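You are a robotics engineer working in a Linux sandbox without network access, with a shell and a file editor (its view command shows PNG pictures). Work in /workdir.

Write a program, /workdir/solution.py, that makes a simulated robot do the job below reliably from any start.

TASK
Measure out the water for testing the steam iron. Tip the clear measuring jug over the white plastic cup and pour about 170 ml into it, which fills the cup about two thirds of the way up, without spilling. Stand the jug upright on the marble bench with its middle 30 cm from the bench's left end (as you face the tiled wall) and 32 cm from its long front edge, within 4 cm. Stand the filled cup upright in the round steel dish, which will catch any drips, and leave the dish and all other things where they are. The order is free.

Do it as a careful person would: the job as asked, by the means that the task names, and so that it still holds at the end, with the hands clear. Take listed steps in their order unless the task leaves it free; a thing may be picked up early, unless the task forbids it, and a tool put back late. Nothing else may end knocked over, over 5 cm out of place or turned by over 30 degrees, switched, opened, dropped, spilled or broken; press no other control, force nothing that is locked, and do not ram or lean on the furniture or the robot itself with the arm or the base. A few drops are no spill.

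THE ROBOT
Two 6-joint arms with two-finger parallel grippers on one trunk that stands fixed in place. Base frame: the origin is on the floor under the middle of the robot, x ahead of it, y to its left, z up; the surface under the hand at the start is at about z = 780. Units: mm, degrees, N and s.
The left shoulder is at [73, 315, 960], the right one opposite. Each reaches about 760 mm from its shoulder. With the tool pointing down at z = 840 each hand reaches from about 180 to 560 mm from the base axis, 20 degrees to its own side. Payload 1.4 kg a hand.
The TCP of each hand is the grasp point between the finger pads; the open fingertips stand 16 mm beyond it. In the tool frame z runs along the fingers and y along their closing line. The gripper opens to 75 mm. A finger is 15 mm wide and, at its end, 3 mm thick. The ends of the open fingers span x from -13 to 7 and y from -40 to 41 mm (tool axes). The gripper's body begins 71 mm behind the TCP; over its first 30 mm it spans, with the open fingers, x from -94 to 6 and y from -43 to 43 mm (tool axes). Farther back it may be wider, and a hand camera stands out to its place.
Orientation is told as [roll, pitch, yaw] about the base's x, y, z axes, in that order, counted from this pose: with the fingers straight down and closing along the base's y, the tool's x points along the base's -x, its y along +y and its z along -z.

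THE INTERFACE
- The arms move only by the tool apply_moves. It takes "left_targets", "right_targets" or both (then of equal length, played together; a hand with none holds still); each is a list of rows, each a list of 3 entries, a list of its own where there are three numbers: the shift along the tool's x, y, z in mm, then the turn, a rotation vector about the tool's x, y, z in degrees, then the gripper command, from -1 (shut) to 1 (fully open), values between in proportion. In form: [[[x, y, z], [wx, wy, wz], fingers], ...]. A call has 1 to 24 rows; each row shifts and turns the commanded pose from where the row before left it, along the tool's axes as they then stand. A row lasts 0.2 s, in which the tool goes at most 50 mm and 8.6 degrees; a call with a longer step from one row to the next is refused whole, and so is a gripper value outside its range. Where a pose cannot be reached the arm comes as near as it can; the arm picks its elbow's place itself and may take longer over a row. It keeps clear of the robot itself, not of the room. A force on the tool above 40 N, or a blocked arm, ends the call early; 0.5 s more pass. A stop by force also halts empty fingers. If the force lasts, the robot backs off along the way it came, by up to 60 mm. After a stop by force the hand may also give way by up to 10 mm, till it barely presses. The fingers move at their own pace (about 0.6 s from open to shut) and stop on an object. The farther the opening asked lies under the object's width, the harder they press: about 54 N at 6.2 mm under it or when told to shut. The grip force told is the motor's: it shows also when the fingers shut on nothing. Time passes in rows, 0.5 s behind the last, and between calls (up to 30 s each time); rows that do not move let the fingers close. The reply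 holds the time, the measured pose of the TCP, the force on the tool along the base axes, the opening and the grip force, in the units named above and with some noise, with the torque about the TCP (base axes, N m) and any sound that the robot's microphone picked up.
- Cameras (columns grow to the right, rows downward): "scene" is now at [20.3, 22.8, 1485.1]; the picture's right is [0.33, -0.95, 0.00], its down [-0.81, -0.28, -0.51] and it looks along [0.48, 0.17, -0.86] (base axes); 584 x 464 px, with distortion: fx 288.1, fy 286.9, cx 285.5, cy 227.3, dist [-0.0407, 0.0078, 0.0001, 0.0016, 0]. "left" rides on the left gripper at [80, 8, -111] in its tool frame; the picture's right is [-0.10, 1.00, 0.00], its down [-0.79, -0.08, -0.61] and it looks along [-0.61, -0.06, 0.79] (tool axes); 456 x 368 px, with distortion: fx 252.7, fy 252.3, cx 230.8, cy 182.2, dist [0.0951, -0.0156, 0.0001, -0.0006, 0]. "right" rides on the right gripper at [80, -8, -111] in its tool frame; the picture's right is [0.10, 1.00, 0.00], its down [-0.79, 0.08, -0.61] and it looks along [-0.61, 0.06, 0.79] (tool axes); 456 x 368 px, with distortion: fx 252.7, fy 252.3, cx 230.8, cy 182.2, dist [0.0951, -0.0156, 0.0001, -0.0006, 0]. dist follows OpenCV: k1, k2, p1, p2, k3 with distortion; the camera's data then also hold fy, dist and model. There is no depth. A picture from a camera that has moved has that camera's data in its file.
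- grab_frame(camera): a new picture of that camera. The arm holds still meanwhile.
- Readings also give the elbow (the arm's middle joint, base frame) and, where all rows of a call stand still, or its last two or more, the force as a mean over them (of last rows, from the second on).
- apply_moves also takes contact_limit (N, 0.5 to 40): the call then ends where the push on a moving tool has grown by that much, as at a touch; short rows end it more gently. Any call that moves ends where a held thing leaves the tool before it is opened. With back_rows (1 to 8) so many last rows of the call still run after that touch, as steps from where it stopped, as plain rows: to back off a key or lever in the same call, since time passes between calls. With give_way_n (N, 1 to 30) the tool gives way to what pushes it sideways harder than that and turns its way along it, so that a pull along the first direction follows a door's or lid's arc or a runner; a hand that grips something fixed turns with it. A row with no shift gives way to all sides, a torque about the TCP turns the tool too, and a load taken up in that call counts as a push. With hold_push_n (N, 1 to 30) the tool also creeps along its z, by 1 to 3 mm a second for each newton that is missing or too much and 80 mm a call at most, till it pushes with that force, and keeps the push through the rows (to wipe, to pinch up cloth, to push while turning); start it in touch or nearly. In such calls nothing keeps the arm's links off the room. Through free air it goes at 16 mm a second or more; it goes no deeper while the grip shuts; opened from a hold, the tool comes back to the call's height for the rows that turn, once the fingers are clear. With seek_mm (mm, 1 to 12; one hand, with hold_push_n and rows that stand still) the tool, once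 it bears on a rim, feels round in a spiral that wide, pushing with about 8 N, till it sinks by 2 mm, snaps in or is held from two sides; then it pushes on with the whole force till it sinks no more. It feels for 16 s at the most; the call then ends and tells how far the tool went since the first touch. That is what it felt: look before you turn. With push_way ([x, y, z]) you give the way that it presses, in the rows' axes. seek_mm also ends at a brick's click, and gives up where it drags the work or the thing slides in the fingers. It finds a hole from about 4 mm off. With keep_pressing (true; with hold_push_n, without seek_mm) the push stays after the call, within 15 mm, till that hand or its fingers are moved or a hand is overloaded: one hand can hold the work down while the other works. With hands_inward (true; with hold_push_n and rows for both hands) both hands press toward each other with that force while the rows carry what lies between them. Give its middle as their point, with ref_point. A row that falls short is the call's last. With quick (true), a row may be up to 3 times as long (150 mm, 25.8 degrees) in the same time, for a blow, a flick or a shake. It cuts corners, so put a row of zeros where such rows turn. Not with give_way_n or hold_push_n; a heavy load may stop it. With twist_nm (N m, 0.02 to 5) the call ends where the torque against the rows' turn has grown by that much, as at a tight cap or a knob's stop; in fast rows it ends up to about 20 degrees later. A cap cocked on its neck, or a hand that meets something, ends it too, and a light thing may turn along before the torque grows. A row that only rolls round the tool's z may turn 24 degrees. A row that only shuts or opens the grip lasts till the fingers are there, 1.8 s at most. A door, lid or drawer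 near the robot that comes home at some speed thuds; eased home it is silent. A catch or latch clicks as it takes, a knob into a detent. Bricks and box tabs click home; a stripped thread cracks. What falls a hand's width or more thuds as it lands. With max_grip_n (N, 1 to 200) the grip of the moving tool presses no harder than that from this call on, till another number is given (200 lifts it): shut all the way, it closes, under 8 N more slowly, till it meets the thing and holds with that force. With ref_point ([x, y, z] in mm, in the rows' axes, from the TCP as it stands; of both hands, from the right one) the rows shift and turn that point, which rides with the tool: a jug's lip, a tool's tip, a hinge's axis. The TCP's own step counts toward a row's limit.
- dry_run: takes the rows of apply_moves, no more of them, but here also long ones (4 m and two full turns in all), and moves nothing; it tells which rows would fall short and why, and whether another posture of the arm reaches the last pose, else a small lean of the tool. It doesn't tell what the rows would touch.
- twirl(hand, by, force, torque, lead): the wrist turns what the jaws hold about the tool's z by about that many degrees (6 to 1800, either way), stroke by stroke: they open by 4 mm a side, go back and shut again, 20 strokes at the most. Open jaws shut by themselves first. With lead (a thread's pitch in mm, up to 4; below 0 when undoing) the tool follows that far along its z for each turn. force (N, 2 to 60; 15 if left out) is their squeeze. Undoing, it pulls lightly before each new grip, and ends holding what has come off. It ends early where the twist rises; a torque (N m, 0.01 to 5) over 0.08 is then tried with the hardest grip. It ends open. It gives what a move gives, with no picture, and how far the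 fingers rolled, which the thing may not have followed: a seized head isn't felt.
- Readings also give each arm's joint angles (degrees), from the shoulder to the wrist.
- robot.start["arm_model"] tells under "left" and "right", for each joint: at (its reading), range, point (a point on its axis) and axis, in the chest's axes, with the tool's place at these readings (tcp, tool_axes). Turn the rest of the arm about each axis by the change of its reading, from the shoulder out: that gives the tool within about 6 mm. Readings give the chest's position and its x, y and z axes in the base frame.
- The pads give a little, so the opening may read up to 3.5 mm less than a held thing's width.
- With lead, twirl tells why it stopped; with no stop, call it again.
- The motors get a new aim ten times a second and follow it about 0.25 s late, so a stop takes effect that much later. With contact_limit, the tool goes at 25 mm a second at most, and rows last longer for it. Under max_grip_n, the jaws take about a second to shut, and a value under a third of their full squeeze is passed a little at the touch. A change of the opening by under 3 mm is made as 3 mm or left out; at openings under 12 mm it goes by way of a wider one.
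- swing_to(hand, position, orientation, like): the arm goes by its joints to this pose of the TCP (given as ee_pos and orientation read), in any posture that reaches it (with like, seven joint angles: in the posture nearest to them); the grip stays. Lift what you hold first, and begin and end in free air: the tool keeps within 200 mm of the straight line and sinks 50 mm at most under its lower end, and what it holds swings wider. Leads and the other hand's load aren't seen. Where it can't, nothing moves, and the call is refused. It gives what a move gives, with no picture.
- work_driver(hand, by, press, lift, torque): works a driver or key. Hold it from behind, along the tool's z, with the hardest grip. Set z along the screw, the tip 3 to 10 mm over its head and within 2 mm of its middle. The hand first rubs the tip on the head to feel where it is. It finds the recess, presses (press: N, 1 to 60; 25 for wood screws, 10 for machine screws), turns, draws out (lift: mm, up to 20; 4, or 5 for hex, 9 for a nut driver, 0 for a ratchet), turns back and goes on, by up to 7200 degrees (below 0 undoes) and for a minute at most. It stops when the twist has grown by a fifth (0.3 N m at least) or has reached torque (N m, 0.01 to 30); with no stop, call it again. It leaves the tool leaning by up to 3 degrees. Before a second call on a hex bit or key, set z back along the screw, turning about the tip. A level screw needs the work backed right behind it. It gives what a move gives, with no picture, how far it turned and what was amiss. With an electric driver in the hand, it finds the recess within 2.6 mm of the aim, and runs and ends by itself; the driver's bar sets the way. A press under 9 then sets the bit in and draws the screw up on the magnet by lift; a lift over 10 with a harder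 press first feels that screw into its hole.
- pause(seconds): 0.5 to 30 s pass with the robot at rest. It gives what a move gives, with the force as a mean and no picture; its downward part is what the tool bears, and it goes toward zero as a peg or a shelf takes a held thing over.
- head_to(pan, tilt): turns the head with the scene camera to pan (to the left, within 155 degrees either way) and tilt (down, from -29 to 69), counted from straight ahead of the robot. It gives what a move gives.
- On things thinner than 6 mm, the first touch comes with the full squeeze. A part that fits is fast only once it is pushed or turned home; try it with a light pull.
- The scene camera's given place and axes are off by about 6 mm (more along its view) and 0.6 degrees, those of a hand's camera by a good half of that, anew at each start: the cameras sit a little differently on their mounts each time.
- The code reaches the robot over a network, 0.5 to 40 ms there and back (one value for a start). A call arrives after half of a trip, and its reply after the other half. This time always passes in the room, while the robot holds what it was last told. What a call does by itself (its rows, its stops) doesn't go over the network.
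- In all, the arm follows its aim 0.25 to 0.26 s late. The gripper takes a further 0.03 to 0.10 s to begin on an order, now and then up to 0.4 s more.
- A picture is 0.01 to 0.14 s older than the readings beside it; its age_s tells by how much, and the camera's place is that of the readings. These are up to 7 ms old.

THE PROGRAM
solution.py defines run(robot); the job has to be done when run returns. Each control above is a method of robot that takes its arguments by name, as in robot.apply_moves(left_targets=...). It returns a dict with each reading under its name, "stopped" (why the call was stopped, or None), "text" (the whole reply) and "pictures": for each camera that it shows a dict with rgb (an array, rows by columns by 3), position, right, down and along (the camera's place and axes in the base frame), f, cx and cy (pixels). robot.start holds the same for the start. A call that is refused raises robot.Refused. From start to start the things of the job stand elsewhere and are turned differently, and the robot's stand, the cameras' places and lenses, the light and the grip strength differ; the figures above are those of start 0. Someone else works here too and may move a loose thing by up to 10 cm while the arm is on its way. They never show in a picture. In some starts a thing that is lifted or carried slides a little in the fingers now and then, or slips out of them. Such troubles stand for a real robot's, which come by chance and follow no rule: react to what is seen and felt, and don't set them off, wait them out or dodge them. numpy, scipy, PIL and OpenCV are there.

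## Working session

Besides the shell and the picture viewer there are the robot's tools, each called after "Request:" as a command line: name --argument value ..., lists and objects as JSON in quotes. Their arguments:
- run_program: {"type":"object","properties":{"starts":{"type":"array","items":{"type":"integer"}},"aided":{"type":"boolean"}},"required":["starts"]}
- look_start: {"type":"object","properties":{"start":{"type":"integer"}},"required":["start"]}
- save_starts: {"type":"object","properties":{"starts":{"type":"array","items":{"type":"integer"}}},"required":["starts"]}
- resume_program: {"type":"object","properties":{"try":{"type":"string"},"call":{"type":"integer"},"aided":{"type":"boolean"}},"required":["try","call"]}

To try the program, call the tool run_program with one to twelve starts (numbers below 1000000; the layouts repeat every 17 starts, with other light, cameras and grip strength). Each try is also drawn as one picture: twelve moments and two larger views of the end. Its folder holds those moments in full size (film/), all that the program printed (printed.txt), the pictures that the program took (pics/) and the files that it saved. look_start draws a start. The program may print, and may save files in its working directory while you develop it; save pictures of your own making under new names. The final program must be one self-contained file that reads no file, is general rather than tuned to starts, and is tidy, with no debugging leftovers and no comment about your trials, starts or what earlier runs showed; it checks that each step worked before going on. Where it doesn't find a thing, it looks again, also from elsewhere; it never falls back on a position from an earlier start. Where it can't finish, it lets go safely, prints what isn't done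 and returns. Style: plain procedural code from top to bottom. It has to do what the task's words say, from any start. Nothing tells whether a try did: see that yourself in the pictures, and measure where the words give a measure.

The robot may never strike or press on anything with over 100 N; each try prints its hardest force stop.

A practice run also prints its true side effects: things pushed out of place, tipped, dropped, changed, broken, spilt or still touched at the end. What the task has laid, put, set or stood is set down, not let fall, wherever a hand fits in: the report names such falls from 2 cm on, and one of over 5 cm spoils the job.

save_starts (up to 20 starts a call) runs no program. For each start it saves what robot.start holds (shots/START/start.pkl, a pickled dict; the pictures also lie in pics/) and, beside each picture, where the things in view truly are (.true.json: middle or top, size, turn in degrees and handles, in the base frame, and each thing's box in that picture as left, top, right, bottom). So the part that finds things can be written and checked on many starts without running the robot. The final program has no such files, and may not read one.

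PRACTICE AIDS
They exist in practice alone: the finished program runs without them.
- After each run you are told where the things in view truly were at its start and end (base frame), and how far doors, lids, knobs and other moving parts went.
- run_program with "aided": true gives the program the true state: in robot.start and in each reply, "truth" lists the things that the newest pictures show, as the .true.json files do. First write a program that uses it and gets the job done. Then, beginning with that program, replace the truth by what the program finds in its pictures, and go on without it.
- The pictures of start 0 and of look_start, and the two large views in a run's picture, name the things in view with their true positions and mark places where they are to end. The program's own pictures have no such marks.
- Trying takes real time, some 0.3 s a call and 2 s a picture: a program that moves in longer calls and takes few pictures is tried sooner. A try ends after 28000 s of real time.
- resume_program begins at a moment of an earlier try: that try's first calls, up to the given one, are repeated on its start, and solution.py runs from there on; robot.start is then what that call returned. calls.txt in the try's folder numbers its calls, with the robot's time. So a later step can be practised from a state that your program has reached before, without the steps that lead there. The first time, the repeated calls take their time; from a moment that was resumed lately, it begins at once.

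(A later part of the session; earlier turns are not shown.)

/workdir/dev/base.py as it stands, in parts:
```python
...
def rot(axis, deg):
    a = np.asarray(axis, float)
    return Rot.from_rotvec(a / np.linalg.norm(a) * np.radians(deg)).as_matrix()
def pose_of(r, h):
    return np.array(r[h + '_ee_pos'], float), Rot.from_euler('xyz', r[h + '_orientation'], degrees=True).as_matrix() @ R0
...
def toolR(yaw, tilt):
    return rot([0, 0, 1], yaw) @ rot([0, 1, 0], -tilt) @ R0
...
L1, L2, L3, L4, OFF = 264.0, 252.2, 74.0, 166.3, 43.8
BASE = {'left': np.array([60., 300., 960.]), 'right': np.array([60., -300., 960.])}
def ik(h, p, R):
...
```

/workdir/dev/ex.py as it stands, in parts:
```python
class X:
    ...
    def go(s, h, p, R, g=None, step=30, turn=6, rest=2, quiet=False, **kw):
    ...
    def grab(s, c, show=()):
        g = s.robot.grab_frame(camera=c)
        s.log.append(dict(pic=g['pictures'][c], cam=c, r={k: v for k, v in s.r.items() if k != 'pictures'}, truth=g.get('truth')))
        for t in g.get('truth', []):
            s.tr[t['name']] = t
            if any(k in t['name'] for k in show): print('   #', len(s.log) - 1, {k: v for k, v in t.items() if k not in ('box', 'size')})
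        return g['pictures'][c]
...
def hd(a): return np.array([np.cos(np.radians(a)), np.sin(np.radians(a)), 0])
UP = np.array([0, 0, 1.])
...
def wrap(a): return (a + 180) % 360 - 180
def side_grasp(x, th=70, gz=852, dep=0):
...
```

Request:
resume_program --try "014_start8" --call 16

```text
start 8: the program ran to its end; ended at 30 s after 1 calls; force stops 0; side effects: water jug is still touched; picture: runs/024_start8/film.png
truly, at the start (base frame, mm): measuring jug middle [527.0, 253.0, 852.0], turned 99.0 degrees; plastic cup middle [451.0, -69.0, 830.0], turned -98.0 degrees; marble bench top top [810.0, 10.0, 780.0], turned -90.0 degrees; screw dish top [444.0, -238.0, 794.0], turned -10.0 degrees; steel parts dish middle [444.0, -238.0, 801.0], turned -10.0 degrees
truly, at the end (base frame, mm): measuring jug middle [511.0, 269.0, 862.0], turned 99.0 degrees; plastic cup middle [451.0, -69.0, 830.0], turned -98.0 degrees; marble bench top top [810.0, 10.0, 780.0], turned -90.0 degrees; screw dish top [444.0, -238.0, 794.0], turned -10.0 degrees; steel parts dish middle [444.0, -238.0, 801.0], turned -10.0 degrees
give
0 [496.4, 347.9, 872.0] [14.9, -61.8, -4.3] [0.62, -0.51, -3.5] [0.37, -0.01, 0.11] [14.6, 0.0, 139.6, -36.7] stopped in r
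low a turn about the tool's z of: [110.0, -120.0]
chest position: [0.2, -0.1, 959.9]
chest axes: [[1.0, 0.0, -0.0001], [0.0, 1.0, -0.0001], [0.0001, 0.0001, 1.0]]
head pan, tilt: [5.5, 54.2]
stops so far: 1
stopped in row 3 (left hand): the arm was blocked; the commanded pose is now the measured one
```

Request:
resume_program --try "014_start8" --call 16

```text
start 8: the program ran to its end; ended at 30 s after 1 calls; force stops 0; side effects: water jug is still touched; picture: runs/025_start8/film.png
truly, at the start (base frame, mm): measuring jug middle [527.0, 253.0, 852.0], turned 99.0 degrees; plastic cup middle [451.0, -69.0, 830.0], turned -98.0 degrees; marble bench top top [810.0, 10.0, 780.0], turned -90.0 degrees; screw dish top [444.0, -238.0, 794.0], turned -10.0 degrees; steel parts dish middle [444.0, -238.0, 801.0], turned -10.0 degrees
truly, at the end (base frame, mm): measuring jug middle [511.0, 270.0, 862.0], turned 99.0 degrees; plastic cup middle [451.0, -69.0, 830.0], turned -98.0 degrees; marble bench top top [810.0, 10.0, 780.0], turned -90.0 degrees; screw dish top [444.0, -238.0, 794.0], turned -10.0 degrees; steel parts dish middle [444.0, -238.0, 801.0], turned -10.0 degrees
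give0
0 [496.5, 347.9, 872.1] [14.9, -61.9, -4.3] None [0.41, -0.02, 0.13] [14.6, 0.0, 139.6, -36.8] stopped in r
low a turn about the tool's z of: [110.0, -120.0]
chest position: [0.2, -0.1, 959.9]
chest axes: [[1.0, 0.0, -0.0001], [0.0, 1.0, -0.0001], [0.0001, 0.0001, 1.0]]
head pan, tilt: [5.5, 54.2]
stops so far: 1
stopped in row 1 (left hand): the arm was blocked; the commanded pose is now the measured one
```

Request:
resume_program --try "014_start8" --call 16

```text
start 8: the program ran to its end; ended at 31 s after 2 calls; force stops 0; side effects: water jug is still touched; picture: runs/026_start8/film.png
truly, at the start (base frame, mm): measuring jug middle [527.0, 253.0, 852.0], turned 99.0 degrees; plastic cup middle [451.0, -69.0, 830.0], turned -98.0 degrees; marble bench top top [810.0, 10.0, 780.0], turned -90.0 degrees; screw dish top [444.0, -238.0, 794.0], turned -10.0 degrees; steel parts dish middle [444.0, -238.0, 801.0], turned -10.0 degrees
truly, at the end (base frame, mm): measuring jug middle [509.0, 269.0, 862.0], turned 99.0 degrees; plastic cup middle [451.0, -69.0, 830.0], turned -98.0 degrees; marble bench top top [810.0, 10.0, 780.0], turned -90.0 degrees; screw dish top [444.0, -238.0, 794.0], turned -10.0 degrees; steel parts dish middle [444.0, -238.0, 801.0], turned -10.0 degrees
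pitchonly
0 [511.0, 344.4, 895.3] [12.0, -67.2, -1.9] [1.31, -0.23, -5.02] [0.62, 0.15, 0.04] [13.6, 0.0, 138.8, -40.0] 
1 [495.4, 347.7, 871.6] [14.6, -61.2, -4.0] [-0.72, -0.18, -4.81] [0.33, 0.03, 0.04] [14.4, 0.0, 139.3, -35.6] stopped in r
```

Request:
resume_program --try "014_start8" --call 16

```text
start 8: the program ran to its end; ended at 35 s after 5 calls; force stops 0; side effects: water jug is still touched; picture: runs/027_start8/film.png
truly, at the start (base frame, mm): measuring jug middle [527.0, 253.0, 852.0], turned 99.0 degrees; plastic cup middle [451.0, -69.0, 830.0], turned -98.0 degrees; marble bench top top [810.0, 10.0, 780.0], turned -90.0 degrees; screw dish top [444.0, -238.0, 794.0], turned -10.0 degrees; steel parts dish middle [444.0, -238.0, 801.0], turned -10.0 degrees
truly, at the end (base frame, mm): measuring jug middle [511.0, 270.0, 862.0], turned 99.0 degrees; plastic cup middle [451.0, -69.0, 830.0], turned -98.0 degrees; marble bench top top [810.0, 10.0, 780.0], turned -90.0 degrees; screw dish top [444.0, -238.0, 794.0], turned -10.0 degrees; steel parts dish middle [444.0, -238.0, 801.0], turned -10.0 degrees
down
0 [511.0, 344.4, 895.3] [12.0, -67.2, -1.9] [1.31, -0.23, -5.02] [0.62, 0.15, 0.04] [13.6, 0.0, 138.8, -40.0] 
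1 [511.0, 344.3, 895.0] [12.0, -67.2, -1.9] [-0.28, -0.14, -4.91] [0.66, 0.08, 0.09] [13.7, 0.0, 138.8, -40.0] 
2 [510.9, 344.4, 895.1] [12.0, -67.2, -1.9] [-0.31, -0.25, -5.37] [0.67, 0.12, 0.02] [13.7, 0.0, 138.8, -40.0] 
3 [510.9, 344.4, 895.0] [12.0, -67.2, -1.9] [-0.17, -0.25, -4.86] [0.61, 0.13, 0.04] [13.7, 0.0, 138.8, -40.0] 
4 [495.9, 347.8, 871.6] [14.6, -61.4, -4.0] [0.11, -0.47, -4.0] [0.27, -0.02, 0.07] [14.5, 0.0, 139.3, -35.9] stopped in r
```

Request:
resume_program --try "014_start8" --call 16

```text
start 8: the program ran to its end; ended at 31 s after 2 calls; force stops 0; side effects: water jug is still touched; picture: runs/028_start8/film.png
truly, at the start (base frame, mm): measuring jug middle [527.0, 253.0, 852.0], turned 99.0 degrees; plastic cup middle [451.0, -69.0, 830.0], turned -98.0 degrees; marble bench top top [810.0, 10.0, 780.0], turned -90.0 degrees; screw dish top [444.0, -238.0, 794.0], turned -10.0 degrees; steel parts dish middle [444.0, -238.0, 801.0], turned -10.0 degrees
truly, at the end (base frame, mm): measuring jug middle [509.0, 269.0, 862.0], turned 99.0 degrees; plastic cup middle [451.0, -69.0, 830.0], turned -98.0 degrees; marble bench top top [810.0, 10.0, 780.0], turned -90.0 degrees; screw dish top [444.0, -238.0, 794.0], turned -10.0 degrees; steel parts dish middle [444.0, -238.0, 801.0], turned -10.0 degrees
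pdown
0 [511.0, 344.4, 895.3] [12.0, -67.2, -1.9] [1.31, -0.23, -5.02] [0.62, 0.15, 0.04] [13.6, 0.0, 138.8, -40.0] 
1 [495.4, 347.7, 871.6] [14.6, -61.2, -4.0] [-0.72, -0.18, -4.81] [0.33, 0.03, 0.04] [14.4, 0.0, 139.3, -35.6] stopped in r
```

```bash
cd /workdir; cat > dev/e14.py <<'EOF'
def run(robot):
    x = X(robot); h = 'left'
    G, R, t, head = side_grasp(x)
    ax = np.cross(UP, hd(t))
    I = np.eye(3)
    rng = np.random.default_rng(0)
    def lift():
        x.go(h, G + UP * 98 + hd(t) * 25, rot(ax, -7) @ R, step=5, quiet=True, rest=0)
        if x.r['stopped']: return
        x.go(h, G + UP * 92 + hd(t) * 25 + ax * 8, rot(ax, -7) @ R, step=5, quiet=True, rest=0)
    tests = [('still', 0 * UP, I, 2, 0), ('side4r0', ax * 4, I, 0, 1), ('side4r1', ax * 4, I, 1, 1), ('side4r4', ax * 4, I, 4, 1), ('side2r0', ax * 2, I, 0, 1),
             ('roll2r0', 0 * UP, rot(R[:, 2], 2), 0, 1), ('roll2r4', 0 * UP, rot(R[:, 2], 2), 4, 1), ('z1r0', UP, I, 0, 1), ('z1r4', UP, I, 4, 1)]
    for name, dp, dR, rest, alt in tests:
        out = []
        need = True
        for i in range(24):
            if need:
                x.cmd[h] = pose_of(x.r, h) if x.r['stopped'] else x.cmd[h]
                lift(); need = False; c = x.cmd[h]; j = 0
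                if x.r['stopped']: out.append('LB'); need = True; continue
            q0, Q0 = pose_of(x.r, h)
            if j % 2 == 0: x.go(h, c[0] + dp, dR @ c[1], step=5, turn=3, rest=rest, quiet=True)
            else: x.go(h, *c, step=5, turn=3, rest=rest, quiet=True)
            j += 1
            q, Q = pose_of(x.r, h)
            if x.r['stopped']: out.append('BLOCK'); need = True; continue
            out.append('%.1f/F%.0f' % (np.linalg.norm(q - q0), np.linalg.norm(x.r['left_contact_force'])))
        print(name, 'e%.0f' % np.linalg.norm(x.cmd[h][0] - q), ' '.join(out))
EOF
cat dev/base.py dev/ex.py dev/e14.py > solution.py
```

```text
(no output)
```

Request:
run_program --starts '[8]' --aided true

```text
start 8: the program ran to its end; ended at 862 s after 284 calls; force stops 0; side effects: spilled 30 ml or g; water jug is still touched; something was spilt; picture: runs/029_start8/film.png
truly, at the start (base frame, mm): measuring jug middle [527.0, 253.0, 852.0], turned 99.0 degrees; plastic cup middle [451.0, -69.0, 830.0], turned -98.0 degrees; marble bench top top [810.0, 10.0, 780.0], turned -90.0 degrees; screw dish top [444.0, -238.0, 794.0], turned -10.0 degrees; steel parts dish middle [444.0, -238.0, 801.0], turned -10.0 degrees
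truly, at the end (base frame, mm): measuring jug middle [522.0, 273.0, 860.0], turned 103.0 degrees; plastic cup middle [451.0, -69.0, 830.0], turned -98.0 degrees; marble bench top top [810.0, 10.0, 780.0], turned -90.0 degrees; screw dish top [444.0, -238.0, 794.0], turned -10.0 degrees; steel parts dish middle [444.0, -238.0, 801.0], turned -10.0 degrees
15.4 left at [514.1 334.5 851.8] err [-1.3 -0.7  2.8] [-0.2 -0.6 -0.4] w 9.5 55.9 F [-4.5, -0.3, 2.9] [-0.03, -0.09, -0.05] m 32 
still e72 0.0/F7 0.0/F7 0.1/F8 0.0/F8 0.1/F8 0.0/F7 0.1/F7 0.0/F7 0.0/F8 0.0/F8 0.1/F8 0.1/F7 0.0/F7 0.0/F6 0.0/F7 0.0/F8 0.0/F8 0.1/F8 0.0/F8 0.1/F8 0.0/F7 0.1/F7 0.0/F7 0.0/F8
side4r0 e71 4.2/F8 2.4/F7 2.1/F8 2.4/F9 2.3/F7 2.1/F8 1.9/F7 2.0/F7 2.3/F7 2.4/F7 2.2/F6 2.7/F7 2.0/F7 2.1/F7 2.3/F7 2.1/F7 2.7/F7 2.4/F7 2.5/F7 2.3/F6 2.3/F7 2.2/F8 2.1/F8 1.9/F11
side4r1 e89 3.5/F7 2.2/F7 1.9/F8 2.1/F7 2.3/F7 2.3/F7 2.0/F6 2.1/F6 BLOCK LB LB LB LB LB LB LB BLOCK LB LB LB LB LB LB LB
side4r4 e82 LB LB LB LB LB LB LB BLOCK LB LB LB LB LB LB LB LB LB LB LB LB LB LB LB LB
side2r0 e82 LB LB LB LB LB LB LB LB LB LB LB LB LB LB LB LB LB LB LB LB LB LB LB LB
roll2r0 e82 LB LB LB LB LB LB LB LB LB LB LB LB LB LB LB LB LB LB LB LB LB LB LB LB
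roll2r4 e89 LB LB LB LB LB LB LB LB LB LB LB LB LB LB LB LB LB LB LB LB LB LB LB LB
z1r0 e89 LB LB LB LB LB LB LB LB LB LB LB LB LB LB LB LB LB LB LB LB LB LB LB LB
z1r4 e86 LB LB 0.4/F7 BLOCK LB LB LB LB LB LB LB LB LB LB LB LB LB LB LB LB LB LB LB LB
```

```bash
cd /workdir; sed -n 60,82p runs/029_start8/calls.txt | tr '\n' ';'
```

```text
60 67.0 s apply_moves;61 67.9 s apply_moves;62 68.8 s apply_moves;63 69.8 s apply_moves;64 70.7 s apply_moves;65 71.6 s apply_moves;66 72.5 s apply_moves;67 73.5 s apply_moves;68 74.4 s apply_moves;69 75.3 s apply_moves;70 76.2 s apply_moves;71 77.6 s apply_moves;72 82.6 s apply_moves;73 86.7 s apply_moves;74 88.1 s apply_moves;75 92.2 s apply_moves;76 93.6 s apply_moves;77 98.5 s apply_moves;78 103.1 s apply_moves;79 107.7 s apply_moves;80 112.3 s apply_moves;81 116.4 s apply_moves;82 117.4 s apply_moves;
```

View /workdir/runs/029_start8/film.png

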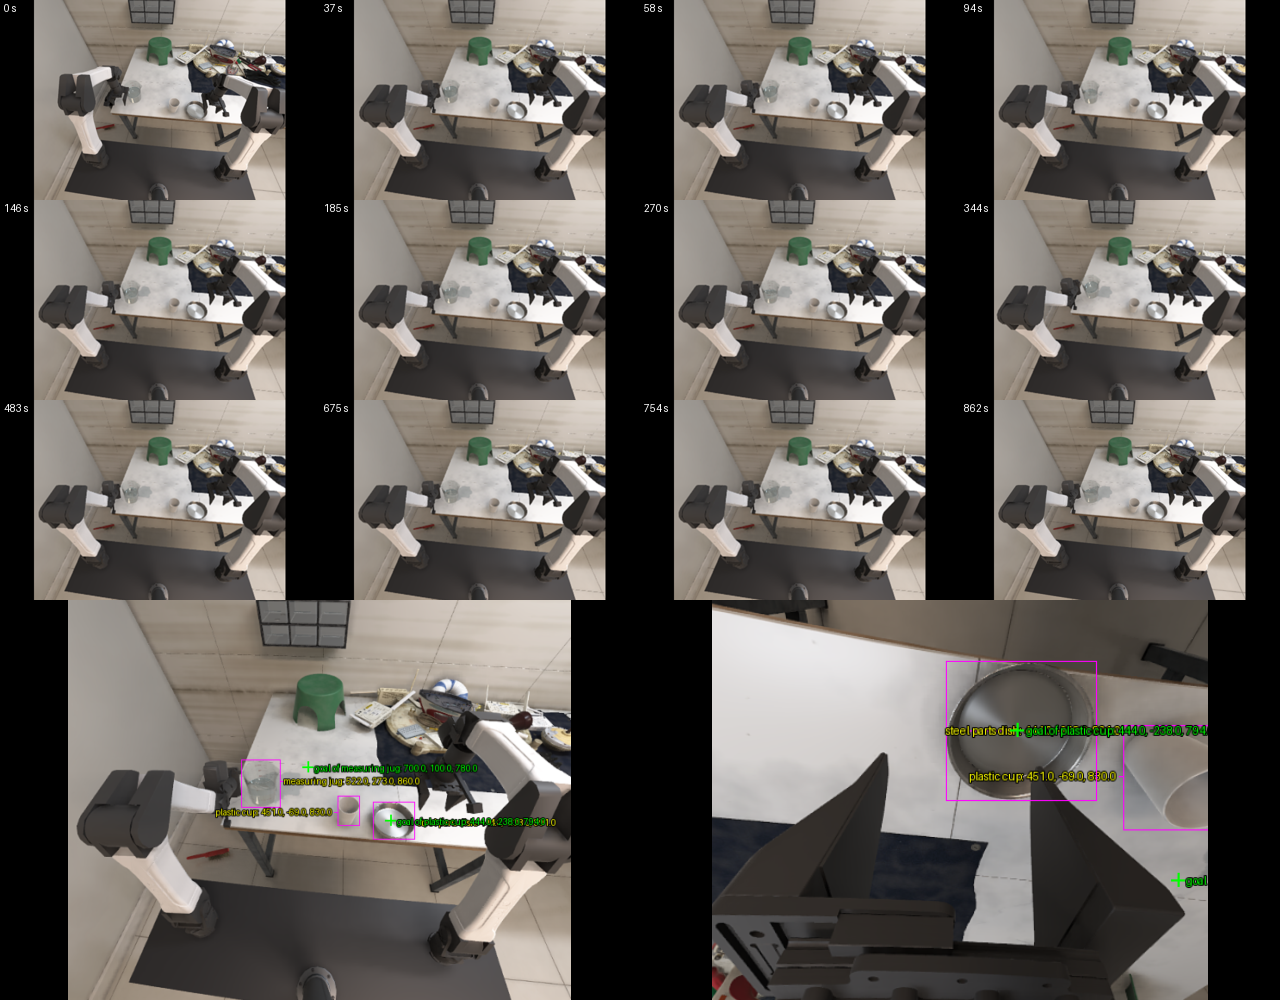

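```bash
cd /workdir
cat > dev/e15.py <<'EOF'
def run(robot):
    x = X(robot); h = 'left'
    G, R, t, head = side_grasp(x)
    s = 1 if wrap(head - t) > 0 else -1
    def rep(tag):
        q, Q = pose_of(x.r, h); p, R = x.cmd[h]
        dq = ik(h, p, R)[0] - ik(h, q, Q)[0]
        return '%s z %.0f pos %.1f rot %.1f dq %s F %s %s' % (tag, q[2], np.linalg.norm(p - q), np.degrees(Rot.from_matrix(R @ Q.T).magnitude()), dq, x.r[h + '_contact_force'], (x.r['stopped'] or '')[:20])
    x.go(h, G + UP * 110 + hd(t) * 25, rot(np.cross(UP, hd(t)), -5) @ R, step=5, quiet=True); print(rep('lift'))
    J = G + hd(head) * 92
    az = np.degrees(np.arctan2(J[1] - 300, J[0] - 60))
    for rel in (45, 30, 15, 0):
        t2 = az - s * 10 + s * rel
        R2 = toolR(t2, 70)
        ax = np.cross(UP, hd(az))
        c = (J - hd(t2 + 90 * s) * 92 + UP * 110 + hd(az) * 20, rot(ax, -5) @ R2)
        x.go(h, *c, step=8, turn=2, quiet=True); print(rep('rel %d q5 %.0f' % (rel, ik(h, *c)[0][4])))
        worst = (0, '')
        for i in list(range(1, 13)) + list(range(11, -1, -1)):
            if x.r['stopped']: break
            x.go(h, c[0] + UP * i * .8, rot(ax, -0.8 * i) @ c[1], quiet=True)
            if x.r['stopped']: print('blocked after', last); return
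            last = rep(i)
            worst = max(worst, (float(last.split('rot')[1].split()[0]), last))
        print('  worst', worst[1]); print('  last ', last)
        x.grab('scene', ('jug',))
EOF
cat dev/base.py dev/ex.py dev/e15.py > solution.py
```

```text
(no output)
```

Request:
run_program --starts '[8,5]' --aided true

```text
start 8: the program ran to its end; ended at 130 s after 101 calls; force stops 0; side effects: water jug is still touched; picture: runs/030_start8/film.png
truly, at the start (base frame, mm): measuring jug middle [527.0, 253.0, 852.0], turned 99.0 degrees; plastic cup middle [451.0, -69.0, 830.0], turned -98.0 degrees; marble bench top top [810.0, 10.0, 780.0], turned -90.0 degrees; screw dish top [444.0, -238.0, 794.0], turned -10.0 degrees; steel parts dish middle [444.0, -238.0, 801.0], turned -10.0 degrees
truly, at the end (base frame, mm): measuring jug middle [503.0, 266.0, 861.0], turned 94.0 degrees; plastic cup middle [451.0, -69.0, 830.0], turned -98.0 degrees; marble bench top top [810.0, 10.0, 780.0], turned -90.0 degrees; screw dish top [444.0, -238.0, 794.0], turned -10.0 degrees; steel parts dish middle [444.0, -238.0, 801.0], turned -10.0 degrees
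15.6 left at [515.1 334.3 852.7] err [-0.6 -1.1  2.9] [-0.3 -0.7 -0. ] w 9.5 55.9 F [-4.0, 0.2, 2.7] [-0.08, -0.08, -0.08] m 32 
lift z 893 pos 76.3 rot 14.3 dq [ 0.  -3.1 -2.2 -8.3 -1.2 -3. ] F [0.5, 0.1, -12.3] 
rel 45 q5 -51 z 922 pos 41.5 rot 6.6 dq [ 0.3 -1.6 -2.2 -2.5 -5.3 -3.5] F [-4.9, -2.2, -7.0] 
  worst 1 z 925 pos 39.6 rot 6.7 dq [ 0.4 -1.7 -1.4 -3.3 -5.4 -3.8] F [-0.5, -0.3, -5.8] 
  last  0 z 924 pos 40.3 rot 5.6 dq [-0.2 -1.7 -2.1 -2.5 -3.6 -3.5] F [-5.4, -1.0, -6.9] 
   # 0 {'name': 'measuring jug', 'centre': [550.0, 261.0, 923.0], 'yaw': 50.0, 'tilt': 2, 'foot_top_z': [848.0, 998.0], 'handles': [[601.0, 323.0, 932.0]]}
rel 30 q5 -37 z 908 pos 56.8 rot 8.6 dq [-0.3 -3.6 -0.6 -5.5 -3.1 -4.4] F [6.1, 2.5, -8.5] 
  worst 9 z 914 pos 56.7 rot 9.3 dq [ 0.2 -2.8 -1.1 -6.5 -4.  -4.4] F [2.4, 0.4, -7.4] 
  last  0 z 905 pos 59.8 rot 8.1 dq [-0.2 -3.1 -2.7 -3.1 -3.1 -3.5] F [-0.7, 1.1, -10.3] 
   # 1 {'name': 'measuring jug', 'centre': [538.0, 261.0, 903.0], 'yaw': 65.0, 'tilt': 3, 'foot_top_z': [827.0, 979.0], 'handles': [[573.0, 334.0, 911.0]]}
rel 15 q5 -21 z 901 pos 65.5 rot 11.1 dq [-0.3 -3.4 -1.1 -7.  -2.3 -4. ] F [5.3, 3.1, -9.8] 
  worst 6 z 906 pos 64.4 rot 11.5 dq [ 0.  -2.8 -1.2 -7.7 -3.2 -4.2] F [3.9, -0.1, -8.5] 
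  last  0 z 899 pos 68.2 rot 10.7 dq [-0.1 -3.1 -2.6 -5.4 -2.5 -3.6] F [-0.6, 0.8, -10.2] 
   # 2 {'name': 'measuring jug', 'centre': [528.0, 262.0, 894.0], 'yaw': 79.0, 'tilt': 6, 'foot_top_z': [813.0, 975.0], 'handles': [[543.0, 340.0, 903.0]]}
rel 0 q5 -2 z 898 pos 69.1 rot 13.1 dq [-0.2 -3.4 -1.2 -7.8 -2.  -3.8] F [5.0, 0.8, -8.9] 
blocked after 10 z 908 pos 67.5 rot 13.6 dq [-0.  -1.9 -1.5 -9.6 -2.1 -4.1] F [0.6, 0.1, -4.6]

start 5: the program ran to its end; ended at 144 s after 114 calls; force stops 0; side effects: water jug is still touched; picture: runs/030_start5/film.png
truly, at the start (base frame, mm): measuring jug middle [535.0, 290.0, 852.0], turned -82.0 degrees; plastic cup middle [482.0, 39.0, 830.0], turned 11.0 degrees; marble bench top top [710.0, 110.0, 780.0], turned -90.0 degrees; screw dish top [393.0, -173.0, 794.0], turned -89.0 degrees; steel parts dish middle [393.0, -173.0, 801.0], turned -89.0 degrees
truly, at the end (base frame, mm): measuring jug middle [518.0, 284.0, 878.0], turned -101.0 degrees; plastic cup middle [482.0, 39.0, 830.0], turned 11.0 degrees; marble bench top top [710.0, 110.0, 780.0], turned -90.0 degrees; screw dish top [393.0, -173.0, 794.0], turned -89.0 degrees; steel parts dish middle [393.0, -173.0, 801.0], turned -89.0 degrees
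truly, parts that move: large fibre router front antenna turns from 4 (shut) to 95 (open) degrees: 4.4 at the start, 4.4 to 4.4 on the way, 4.4 at the end
17.0 left at [544.1 209.8 853.5] err [-2.1  0.8  4.8] [ 1.1 -0.3 -0.2] w 9.7 58.6 F [-3.4, 0.1, 2.9] [0.24, 0.07, 0.08] m 40 
lift z 896 pos 70.8 rot 11.2 dq [ 0.1 -3.  -2.7 -6.   2.7  3.7] F [0.2, -0.6, -10.6] 
rel 45 q5 51 z 920 pos 43.6 rot 6.8 dq [-0.3 -1.5 -2.2 -3.3  4.8  3.3] F [-5.2, 4.0, -7.7] 
  worst 9 z 925 pos 45.0 rot 7.0 dq [-0.3 -2.1 -1.4 -4.4  4.3  3.6] F [2.5, 0.0, -6.8] 
  last  0 z 921 pos 43.0 rot 6.1 dq [ 0.  -1.5 -2.5 -3.1  3.6  3.4] F [-4.5, 2.0, -7.5] 
   # 0 {'name': 'measuring jug', 'centre': [554.0, 286.0, 912.0], 'yaw': -58.0, 'tilt': 5, 'foot_top_z': [831.0, 994.0], 'handles': [[596.0, 219.0, 926.0]]}
rel 30 q5 37 z 906 pos 58.7 rot 9.1 dq [ 0.2 -3.2 -1.1 -6.   2.9  4.1] F [5.1, -2.9, -8.9] 
  worst 7 z 910 pos 60.2 rot 9.9 dq [-0.3 -2.7 -1.5 -6.9  3.9  4.3] F [2.8, -1.2, -8.1] 
  last  0 z 902 pos 63.1 rot 9.5 dq [ 0.  -2.9 -2.5 -4.9  3.4  3.3] F [-0.6, -0.1, -9.4] 
   # 1 {'name': 'measuring jug', 'centre': [542.0, 284.0, 894.0], 'yaw': -73.0, 'tilt': 3, 'foot_top_z': [816.0, 973.0], 'handles': [[566.0, 208.0, 906.0]]}
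rel 15 q5 21 z 901 pos 65.5 rot 11.2 dq [ 0.2 -3.1 -1.4 -7.1  2.3  4.1] F [5.2, -1.6, -9.4] 
  worst 5 z 901 pos 69.2 rot 12.4 dq [-0.  -2.6 -1.6 -8.6  2.9  4.2] F [3.6, -0.6, -9.0] 
  last  0 z 896 pos 71.3 rot 11.7 dq [ 0.  -3.  -2.6 -6.4  2.7  3.2] F [1.3, -0.5, -10.7] 
   # 2 {'name': 'measuring jug', 'centre': [530.0, 284.0, 886.0], 'yaw': -87.0, 'tilt': 6, 'foot_top_z': [803.0, 969.0], 'handles': [[535.0, 205.0, 899.0]]}
rel 0 q5 2 z 896 pos 72.1 rot 13.6 dq [ 0.1 -3.1 -1.6 -8.4  1.6  3.7] F [4.5, -1.0, -9.2] 
  worst 3 z 897 pos 73.8 rot 14.5 dq [-0.  -2.7 -1.4 -9.8  1.9  4. ] F [4.1, -1.5, -8.1] 
  last  0 z 892 pos 78.1 rot 13.9 dq [-0.  -2.8 -2.9 -7.7  2.1  3.1] F [-0.5, 0.4, -10.0] 
   # 3 {'name': 'measuring jug', 'centre': [518.0, 284.0, 878.0], 'yaw': -101.0, 'tilt': 10, 'foot_top_z': [789.0, 967.0], 'handles': [[504.0, 206.0, 895.0]]}
```

```bash
cd /workdir
python3 - <<'EOF'
import pickle, numpy as np, cv2
ims=[]
for i in range(17):
    s=pickle.load(open(f'shots/{i}/start.pkl','rb'))
    print(i,s['left_ee_pos'],s['left_orientation'],s['right_ee_pos'],s['right_orientation'],s['head pan, tilt'],s['chest position'], np.round(s['pictures']['scene']['position']))
    im=s['pictures']['scene']['rgb'][...,::-1].copy()
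    im=cv2.resize(im,(390,310),interpolation=cv2.INTER_AREA)
    cv2.putText(im,str(i),(5,20),0,.7,(0,255,255),2)
    ims.append(im)
ims+= [ims[0]*0]*3
cv2.imwrite('/tmp/m.png',np.vstack([np.hstack(ims[i:i+5]) for i in range(0,20,5)]))
print(s['arm_model']['left'])
EOF
```

```text
0 [261.9, 589.4, 888.0] [0.7, 0.0, 0.2] [397.0, -301.4, 884.4] [-0.3, -0.1, 0.2] [19.0, 59.5] [0.0, -0.1, 959.8] [  20.   23. 1485.]
1 [397.2, 302.6, 885.3] [0.3, -0.3, 0.0] [398.0, -300.1, 884.5] [0.5, -0.2, 0.0] [0.4, 55.9] [0.0, -0.1, 960.0] [  28.    0. 1490.]
2 [305.4, 299.6, 884.7] [0.3, 0.1, -0.5] [397.0, -299.3, 884.3] [-0.3, 0.0, 0.5] [11.3, 54.3] [-0.2, 0.0, 960.1] [  29.   15. 1492.]
3 [265.3, 587.2, 887.2] [0.8, 0.0, 0.1] [395.6, -300.7, 884.3] [0.2, 0.3, 0.2] [25.7, 47.9] [0.1, 0.0, 960.2] [  29.   36. 1501.]
4 [288.1, 574.2, 889.6] [1.2, -0.5, 0.1] [396.5, -302.8, 884.5] [-0.3, 0.1, -0.1] [12.4, 55.8] [0.0, 0.1, 959.9] [  27.   16. 1490.]
5 [290.9, 569.4, 887.6] [0.4, -0.6, 0.2] [397.6, -302.8, 884.4] [-0.4, -0.2, 0.1] [8.8, 61.0] [0.1, -0.2, 959.9] [  22.   10. 1483.]
6 [307.9, 300.4, 885.2] [-0.3, -0.6, 0.0] [397.3, -301.8, 884.5] [0.0, -0.1, 0.0] [1.7, 54.6] [-0.1, -0.0, 960.1] [  30.    2. 1491.]
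7 [307.3, 300.4, 884.8] [-0.3, -0.4, 0.1] [396.0, -302.3, 884.3] [-0.2, 0.2, 0.0] [-1.9, 45.5] [0.0, 0.1, 960.1] [  39.   -3. 1504.]
8 [398.5, 303.4, 885.7] [0.4, -0.4, 0.0] [397.7, -303.0, 884.6] [-0.5, -0.2, 0.0] [5.5, 54.2] [0.1, -0.1, 959.9] [  30.    7. 1492.]
9 [397.7, 302.9, 885.5] [0.4, -0.2, -0.1] [398.9, -302.3, 884.3] [-0.2, -0.4, 0.0] [-5.6, 58.0] [0.2, 0.0, 959.9] [  26.   -7. 1487.]
10 [305.6, 298.8, 886.6] [-0.1, -0.1, -0.5] [399.1, -300.2, 886.1] [-0.3, -0.7, 0.5] [15.6, 51.5] [-0.0, -0.2, 959.8] [  30.   21. 1495.]
11 [398.1, 298.5, 884.9] [-0.4, -0.4, -0.3] [394.7, -300.0, 884.1] [-0.5, 0.6, 0.6] [-3.9, 56.7] [-0.0, -0.1, 959.8] [  27.   -5. 1489.]
12 [264.0, 590.4, 881.1] [-0.2, 0.4, 0.1] [396.9, -299.6, 884.6] [0.4, -0.1, 0.1] [28.6, 64.7] [-0.2, 0.0, 959.9] [  10.   30. 1479.]
13 [398.3, 302.0, 886.1] [0.4, -0.4, -0.1] [399.0, -302.5, 884.7] [-0.4, -0.4, 0.0] [52.3, 60.1] [0.1, -0.1, 960.0] [  -4.   55. 1484.]
14 [306.2, 302.0, 885.0] [0.2, -0.2, -0.1] [397.3, -299.1, 884.6] [0.3, -0.1, 0.3] [6.8, 60.9] [0.0, 0.2, 960.2] [  22.    8. 1483.]
15 [304.8, 557.2, 886.9] [0.5, -0.2, 0.2] [396.7, -303.4, 884.3] [-0.5, 0.1, 0.0] [6.5, 53.6] [-0.1, 0.1, 960.0] [  31.    9. 1493.]
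16 [394.0, 297.6, 891.6] [-0.3, 0.7, -0.6] [397.8, -300.3, 885.5] [-0.3, -0.3, 0.5] [16.6, 58.0] [0.1, -0.1, 960.0] [  23.   20. 1487.]
{'at': [0.3, 26.37, 0.0, 92.4, 61.89, 89.7, -0.32], 'range': [[-148.0, 173.0], [-88.0, 118.0], [0.0, 0.0], [2.0, 175.0], [-88.0, 88.0], [2.0, 178.0], [-118.0, 118.0]], 'point': [[60.0, 300.0, -40.9], [80.0, 299.9, 0.0], [80.0, 299.9, 0.0], [197.3, 299.2, 236.5], [440.9, 297.9, 171.2], [479.5, 297.8, 96.7], [439.6, 297.8, 61.9]], 'axis': [[0.0, 0.0, -1.0], [0.0053, 1.0, 0.0], [0.0, 0.0, 0.0], [0.0053, 1.0, 0.0], [0.0053, 1.0, 0.0], [0.9999, -0.0053, -0.0115], [0.0116, 0.0051, 0.9999]], 'slides': [False, False, False, False, False, False, False], 'tcp': [394.1, 297.6, -68.6], 'tool_axes': [[-0.9999, 0.0108, 0.0115], [0.0108, 0.9999, -0.0052], [-0.0116, -0.0051, -0.9999]]}
```

View /tmp/m.png

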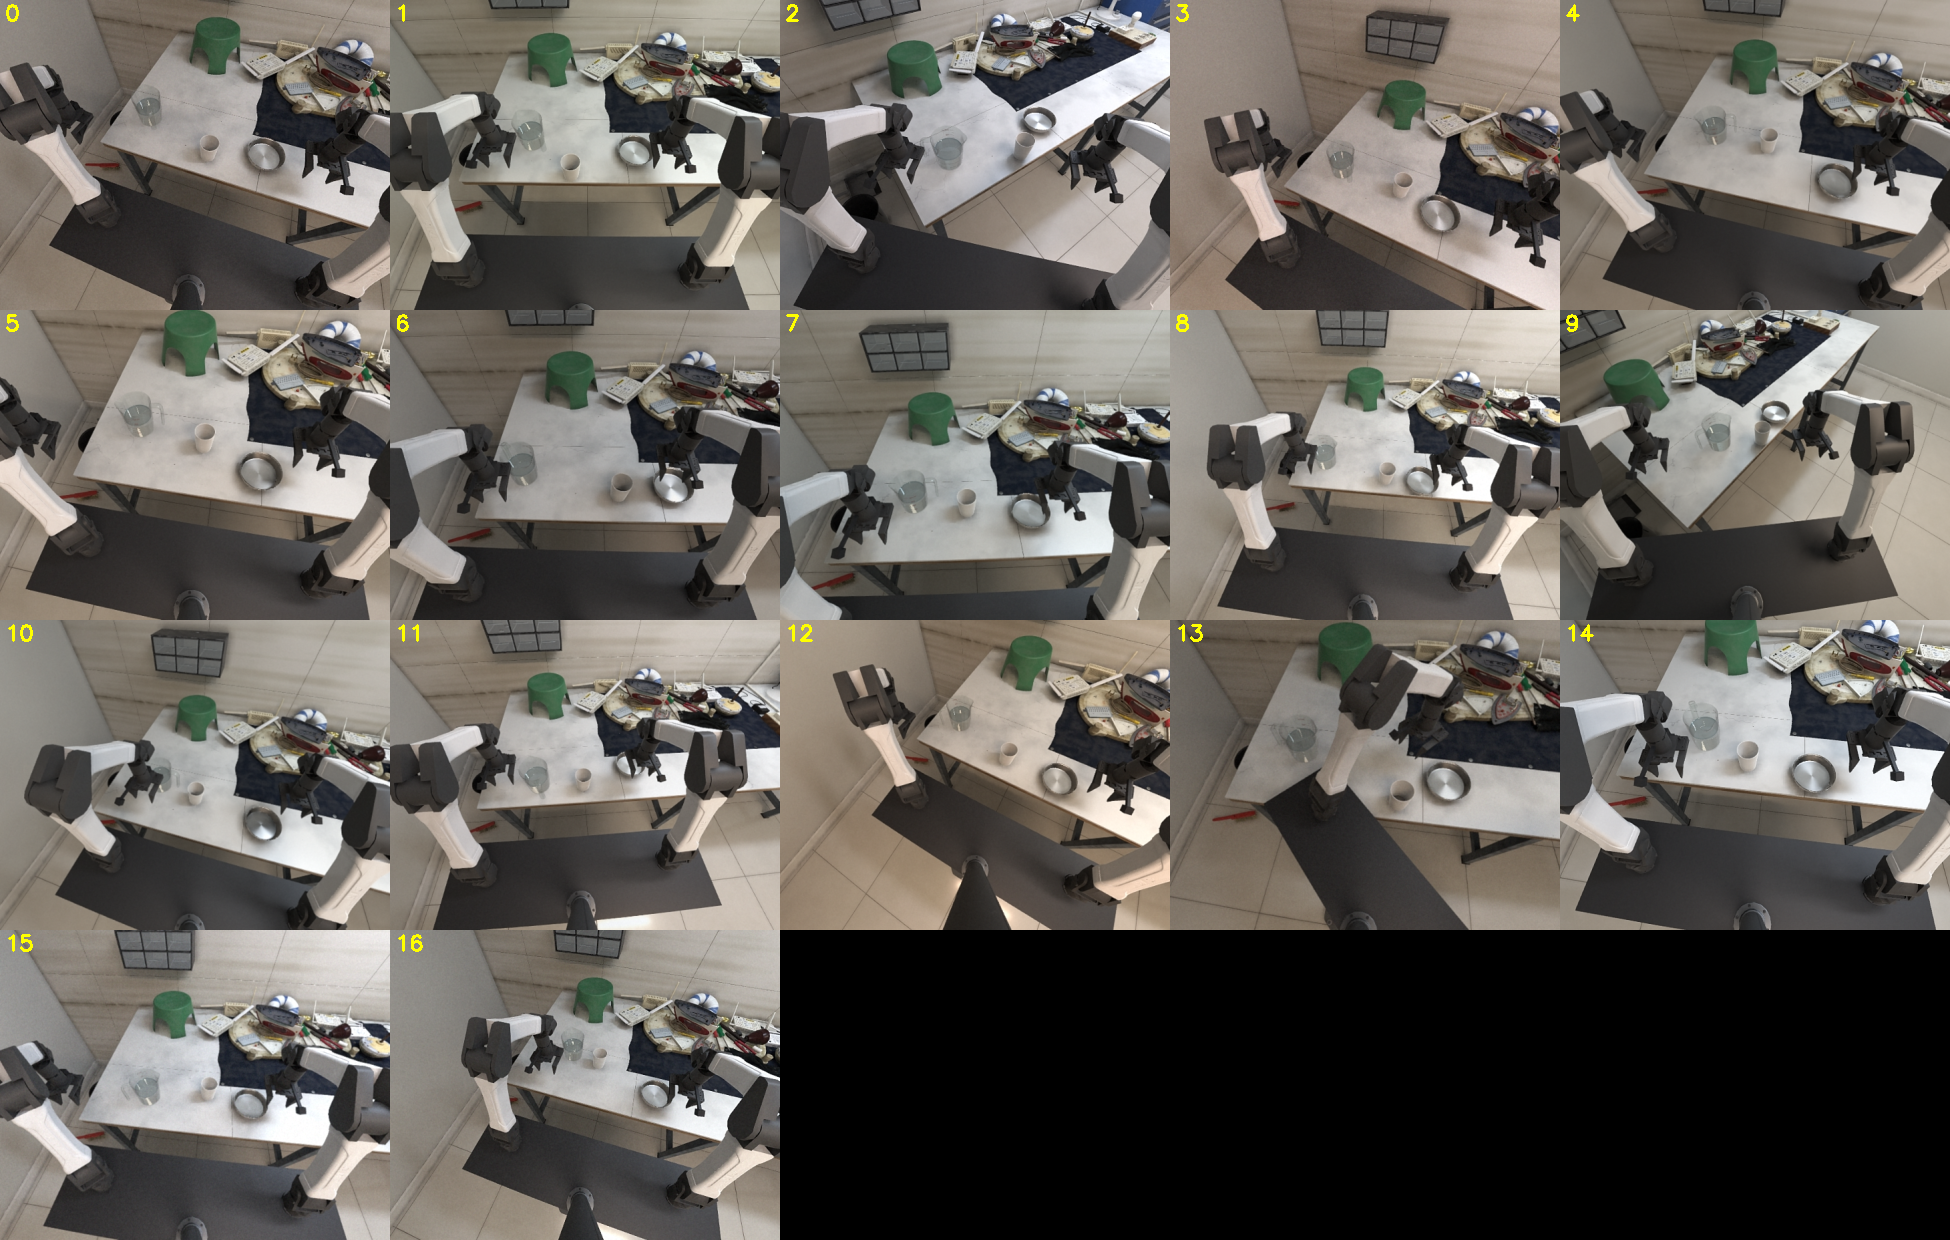

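```bash
cd /workdir; cat >> dev/base.py <<'EOF'
def fk(h, q):
    az, q2, q3, q4, q5, q6 = np.radians(q)
    er = np.array([np.cos(az), np.sin(az), 0]); et = np.array([-np.sin(az), np.cos(az), 0]); up = np.array([0, 0, 1.])
    a1 = np.pi / 2 - q2; a2 = a1 - (q3 - np.radians(13.8)); pitch = q4 + np.radians(13.8) - a2
    S = BASE[h] + 20 * er; E = S + L1 * (np.cos(a1) * er + np.sin(a1) * up); J4 = E + L2 * (np.cos(a2) * er + np.sin(a2) * up)
    f = np.cos(pitch) * er - np.sin(pitch) * up; x0 = -(np.sin(pitch) * er + np.cos(pitch) * up)
    W = J4 + L3 * f
    z = np.cos(q5) * f + np.sin(q5) * et
    x = np.cos(q6) * x0 + np.sin(q6) * np.cross(z, x0)
    return W + L4 * z + OFF * x, np.column_stack([x, np.cross(z, x), z])
EOF
python3 - <<'EOF'
exec(open('/workdir/dev/base.py').read())
rng=np.random.default_rng(0)
for i in range(5):
    q=np.array([10,20,120,-30,0,0])+rng.uniform(-30,30,6)
    print(q, ik('left',*fk('left',q))[0]-q)
import pickle
s=pickle.load(open('/workdir/shots/0/start.pkl','rb'))
print(s['left_joint angles'], ik('left',*pose_of(s,'left'))[0])
print(s['right_joint angles'], ik('right',*pose_of(s,'right'))[0])
EOF
cat > dev/e16.py <<'EOF'
def run(robot):
    x = X(robot)
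    np.set_printoptions(precision=2)
    for h in ('left', 'right'):
        p, R = x.cmd[h]
        x.go(h, p + [0, 0, 100], R, quiet=True)
    for h in ('left', 'right'):
        for q in ([0, -25, 130, -20, 20, 10], [-10, 20, 90, -20, 30, 50]):
            q = np.array(q, float)
            x.go(h, *fk(h, q), quiet=True)
            lag = {}
            for sg in (-1, 1, -1):
                x.go(h, *fk(h, q + sg * 5), step=8, turn=3, quiet=True)
                lag[sg] = q + sg * 5 - ik(h, *pose_of(x.r, h))[0]
            print(h[0], 'mid', (lag[1] + lag[-1]) / 2, 'band', (lag[1] - lag[-1]) / 2)
EOF
cat dev/base.py dev/ex.py dev/e16.py > solution.py
```

```text
[ 18.2   6.2  92.5 -59.   18.8  24.8] [-0. -0. -0.  0.  0.  0.]
[ 16.4  33.8 122.6  -3.9  19.  -29.8] [-0. -0.  0. -0.  0.  0.]
[ 31.4  -8.  133.8 -49.5  21.8   2.5] [-0.  0. -0.  0.  0. -0.]
[ -2.   15.4  91.7 -52.5  10.2   8.8] [ 0.  0. -0.  0. -0.  0.]
[ 16.9  13.  149.8  -1.1  11.1   9. ] [ 0. -0. -0.  0. -0.  0.]
[-49.4, 25.9, 0.0, 93.9, 59.7, 90.5, -49.3] [49.5 25.8 93.9 59.7  0.5 49.3]
[-0.1, 26.7, 0.0, 93.4, 59.8, 90.3, -0.3] [-0.1 26.7 93.5 59.7 -0.3 -0.3]
```

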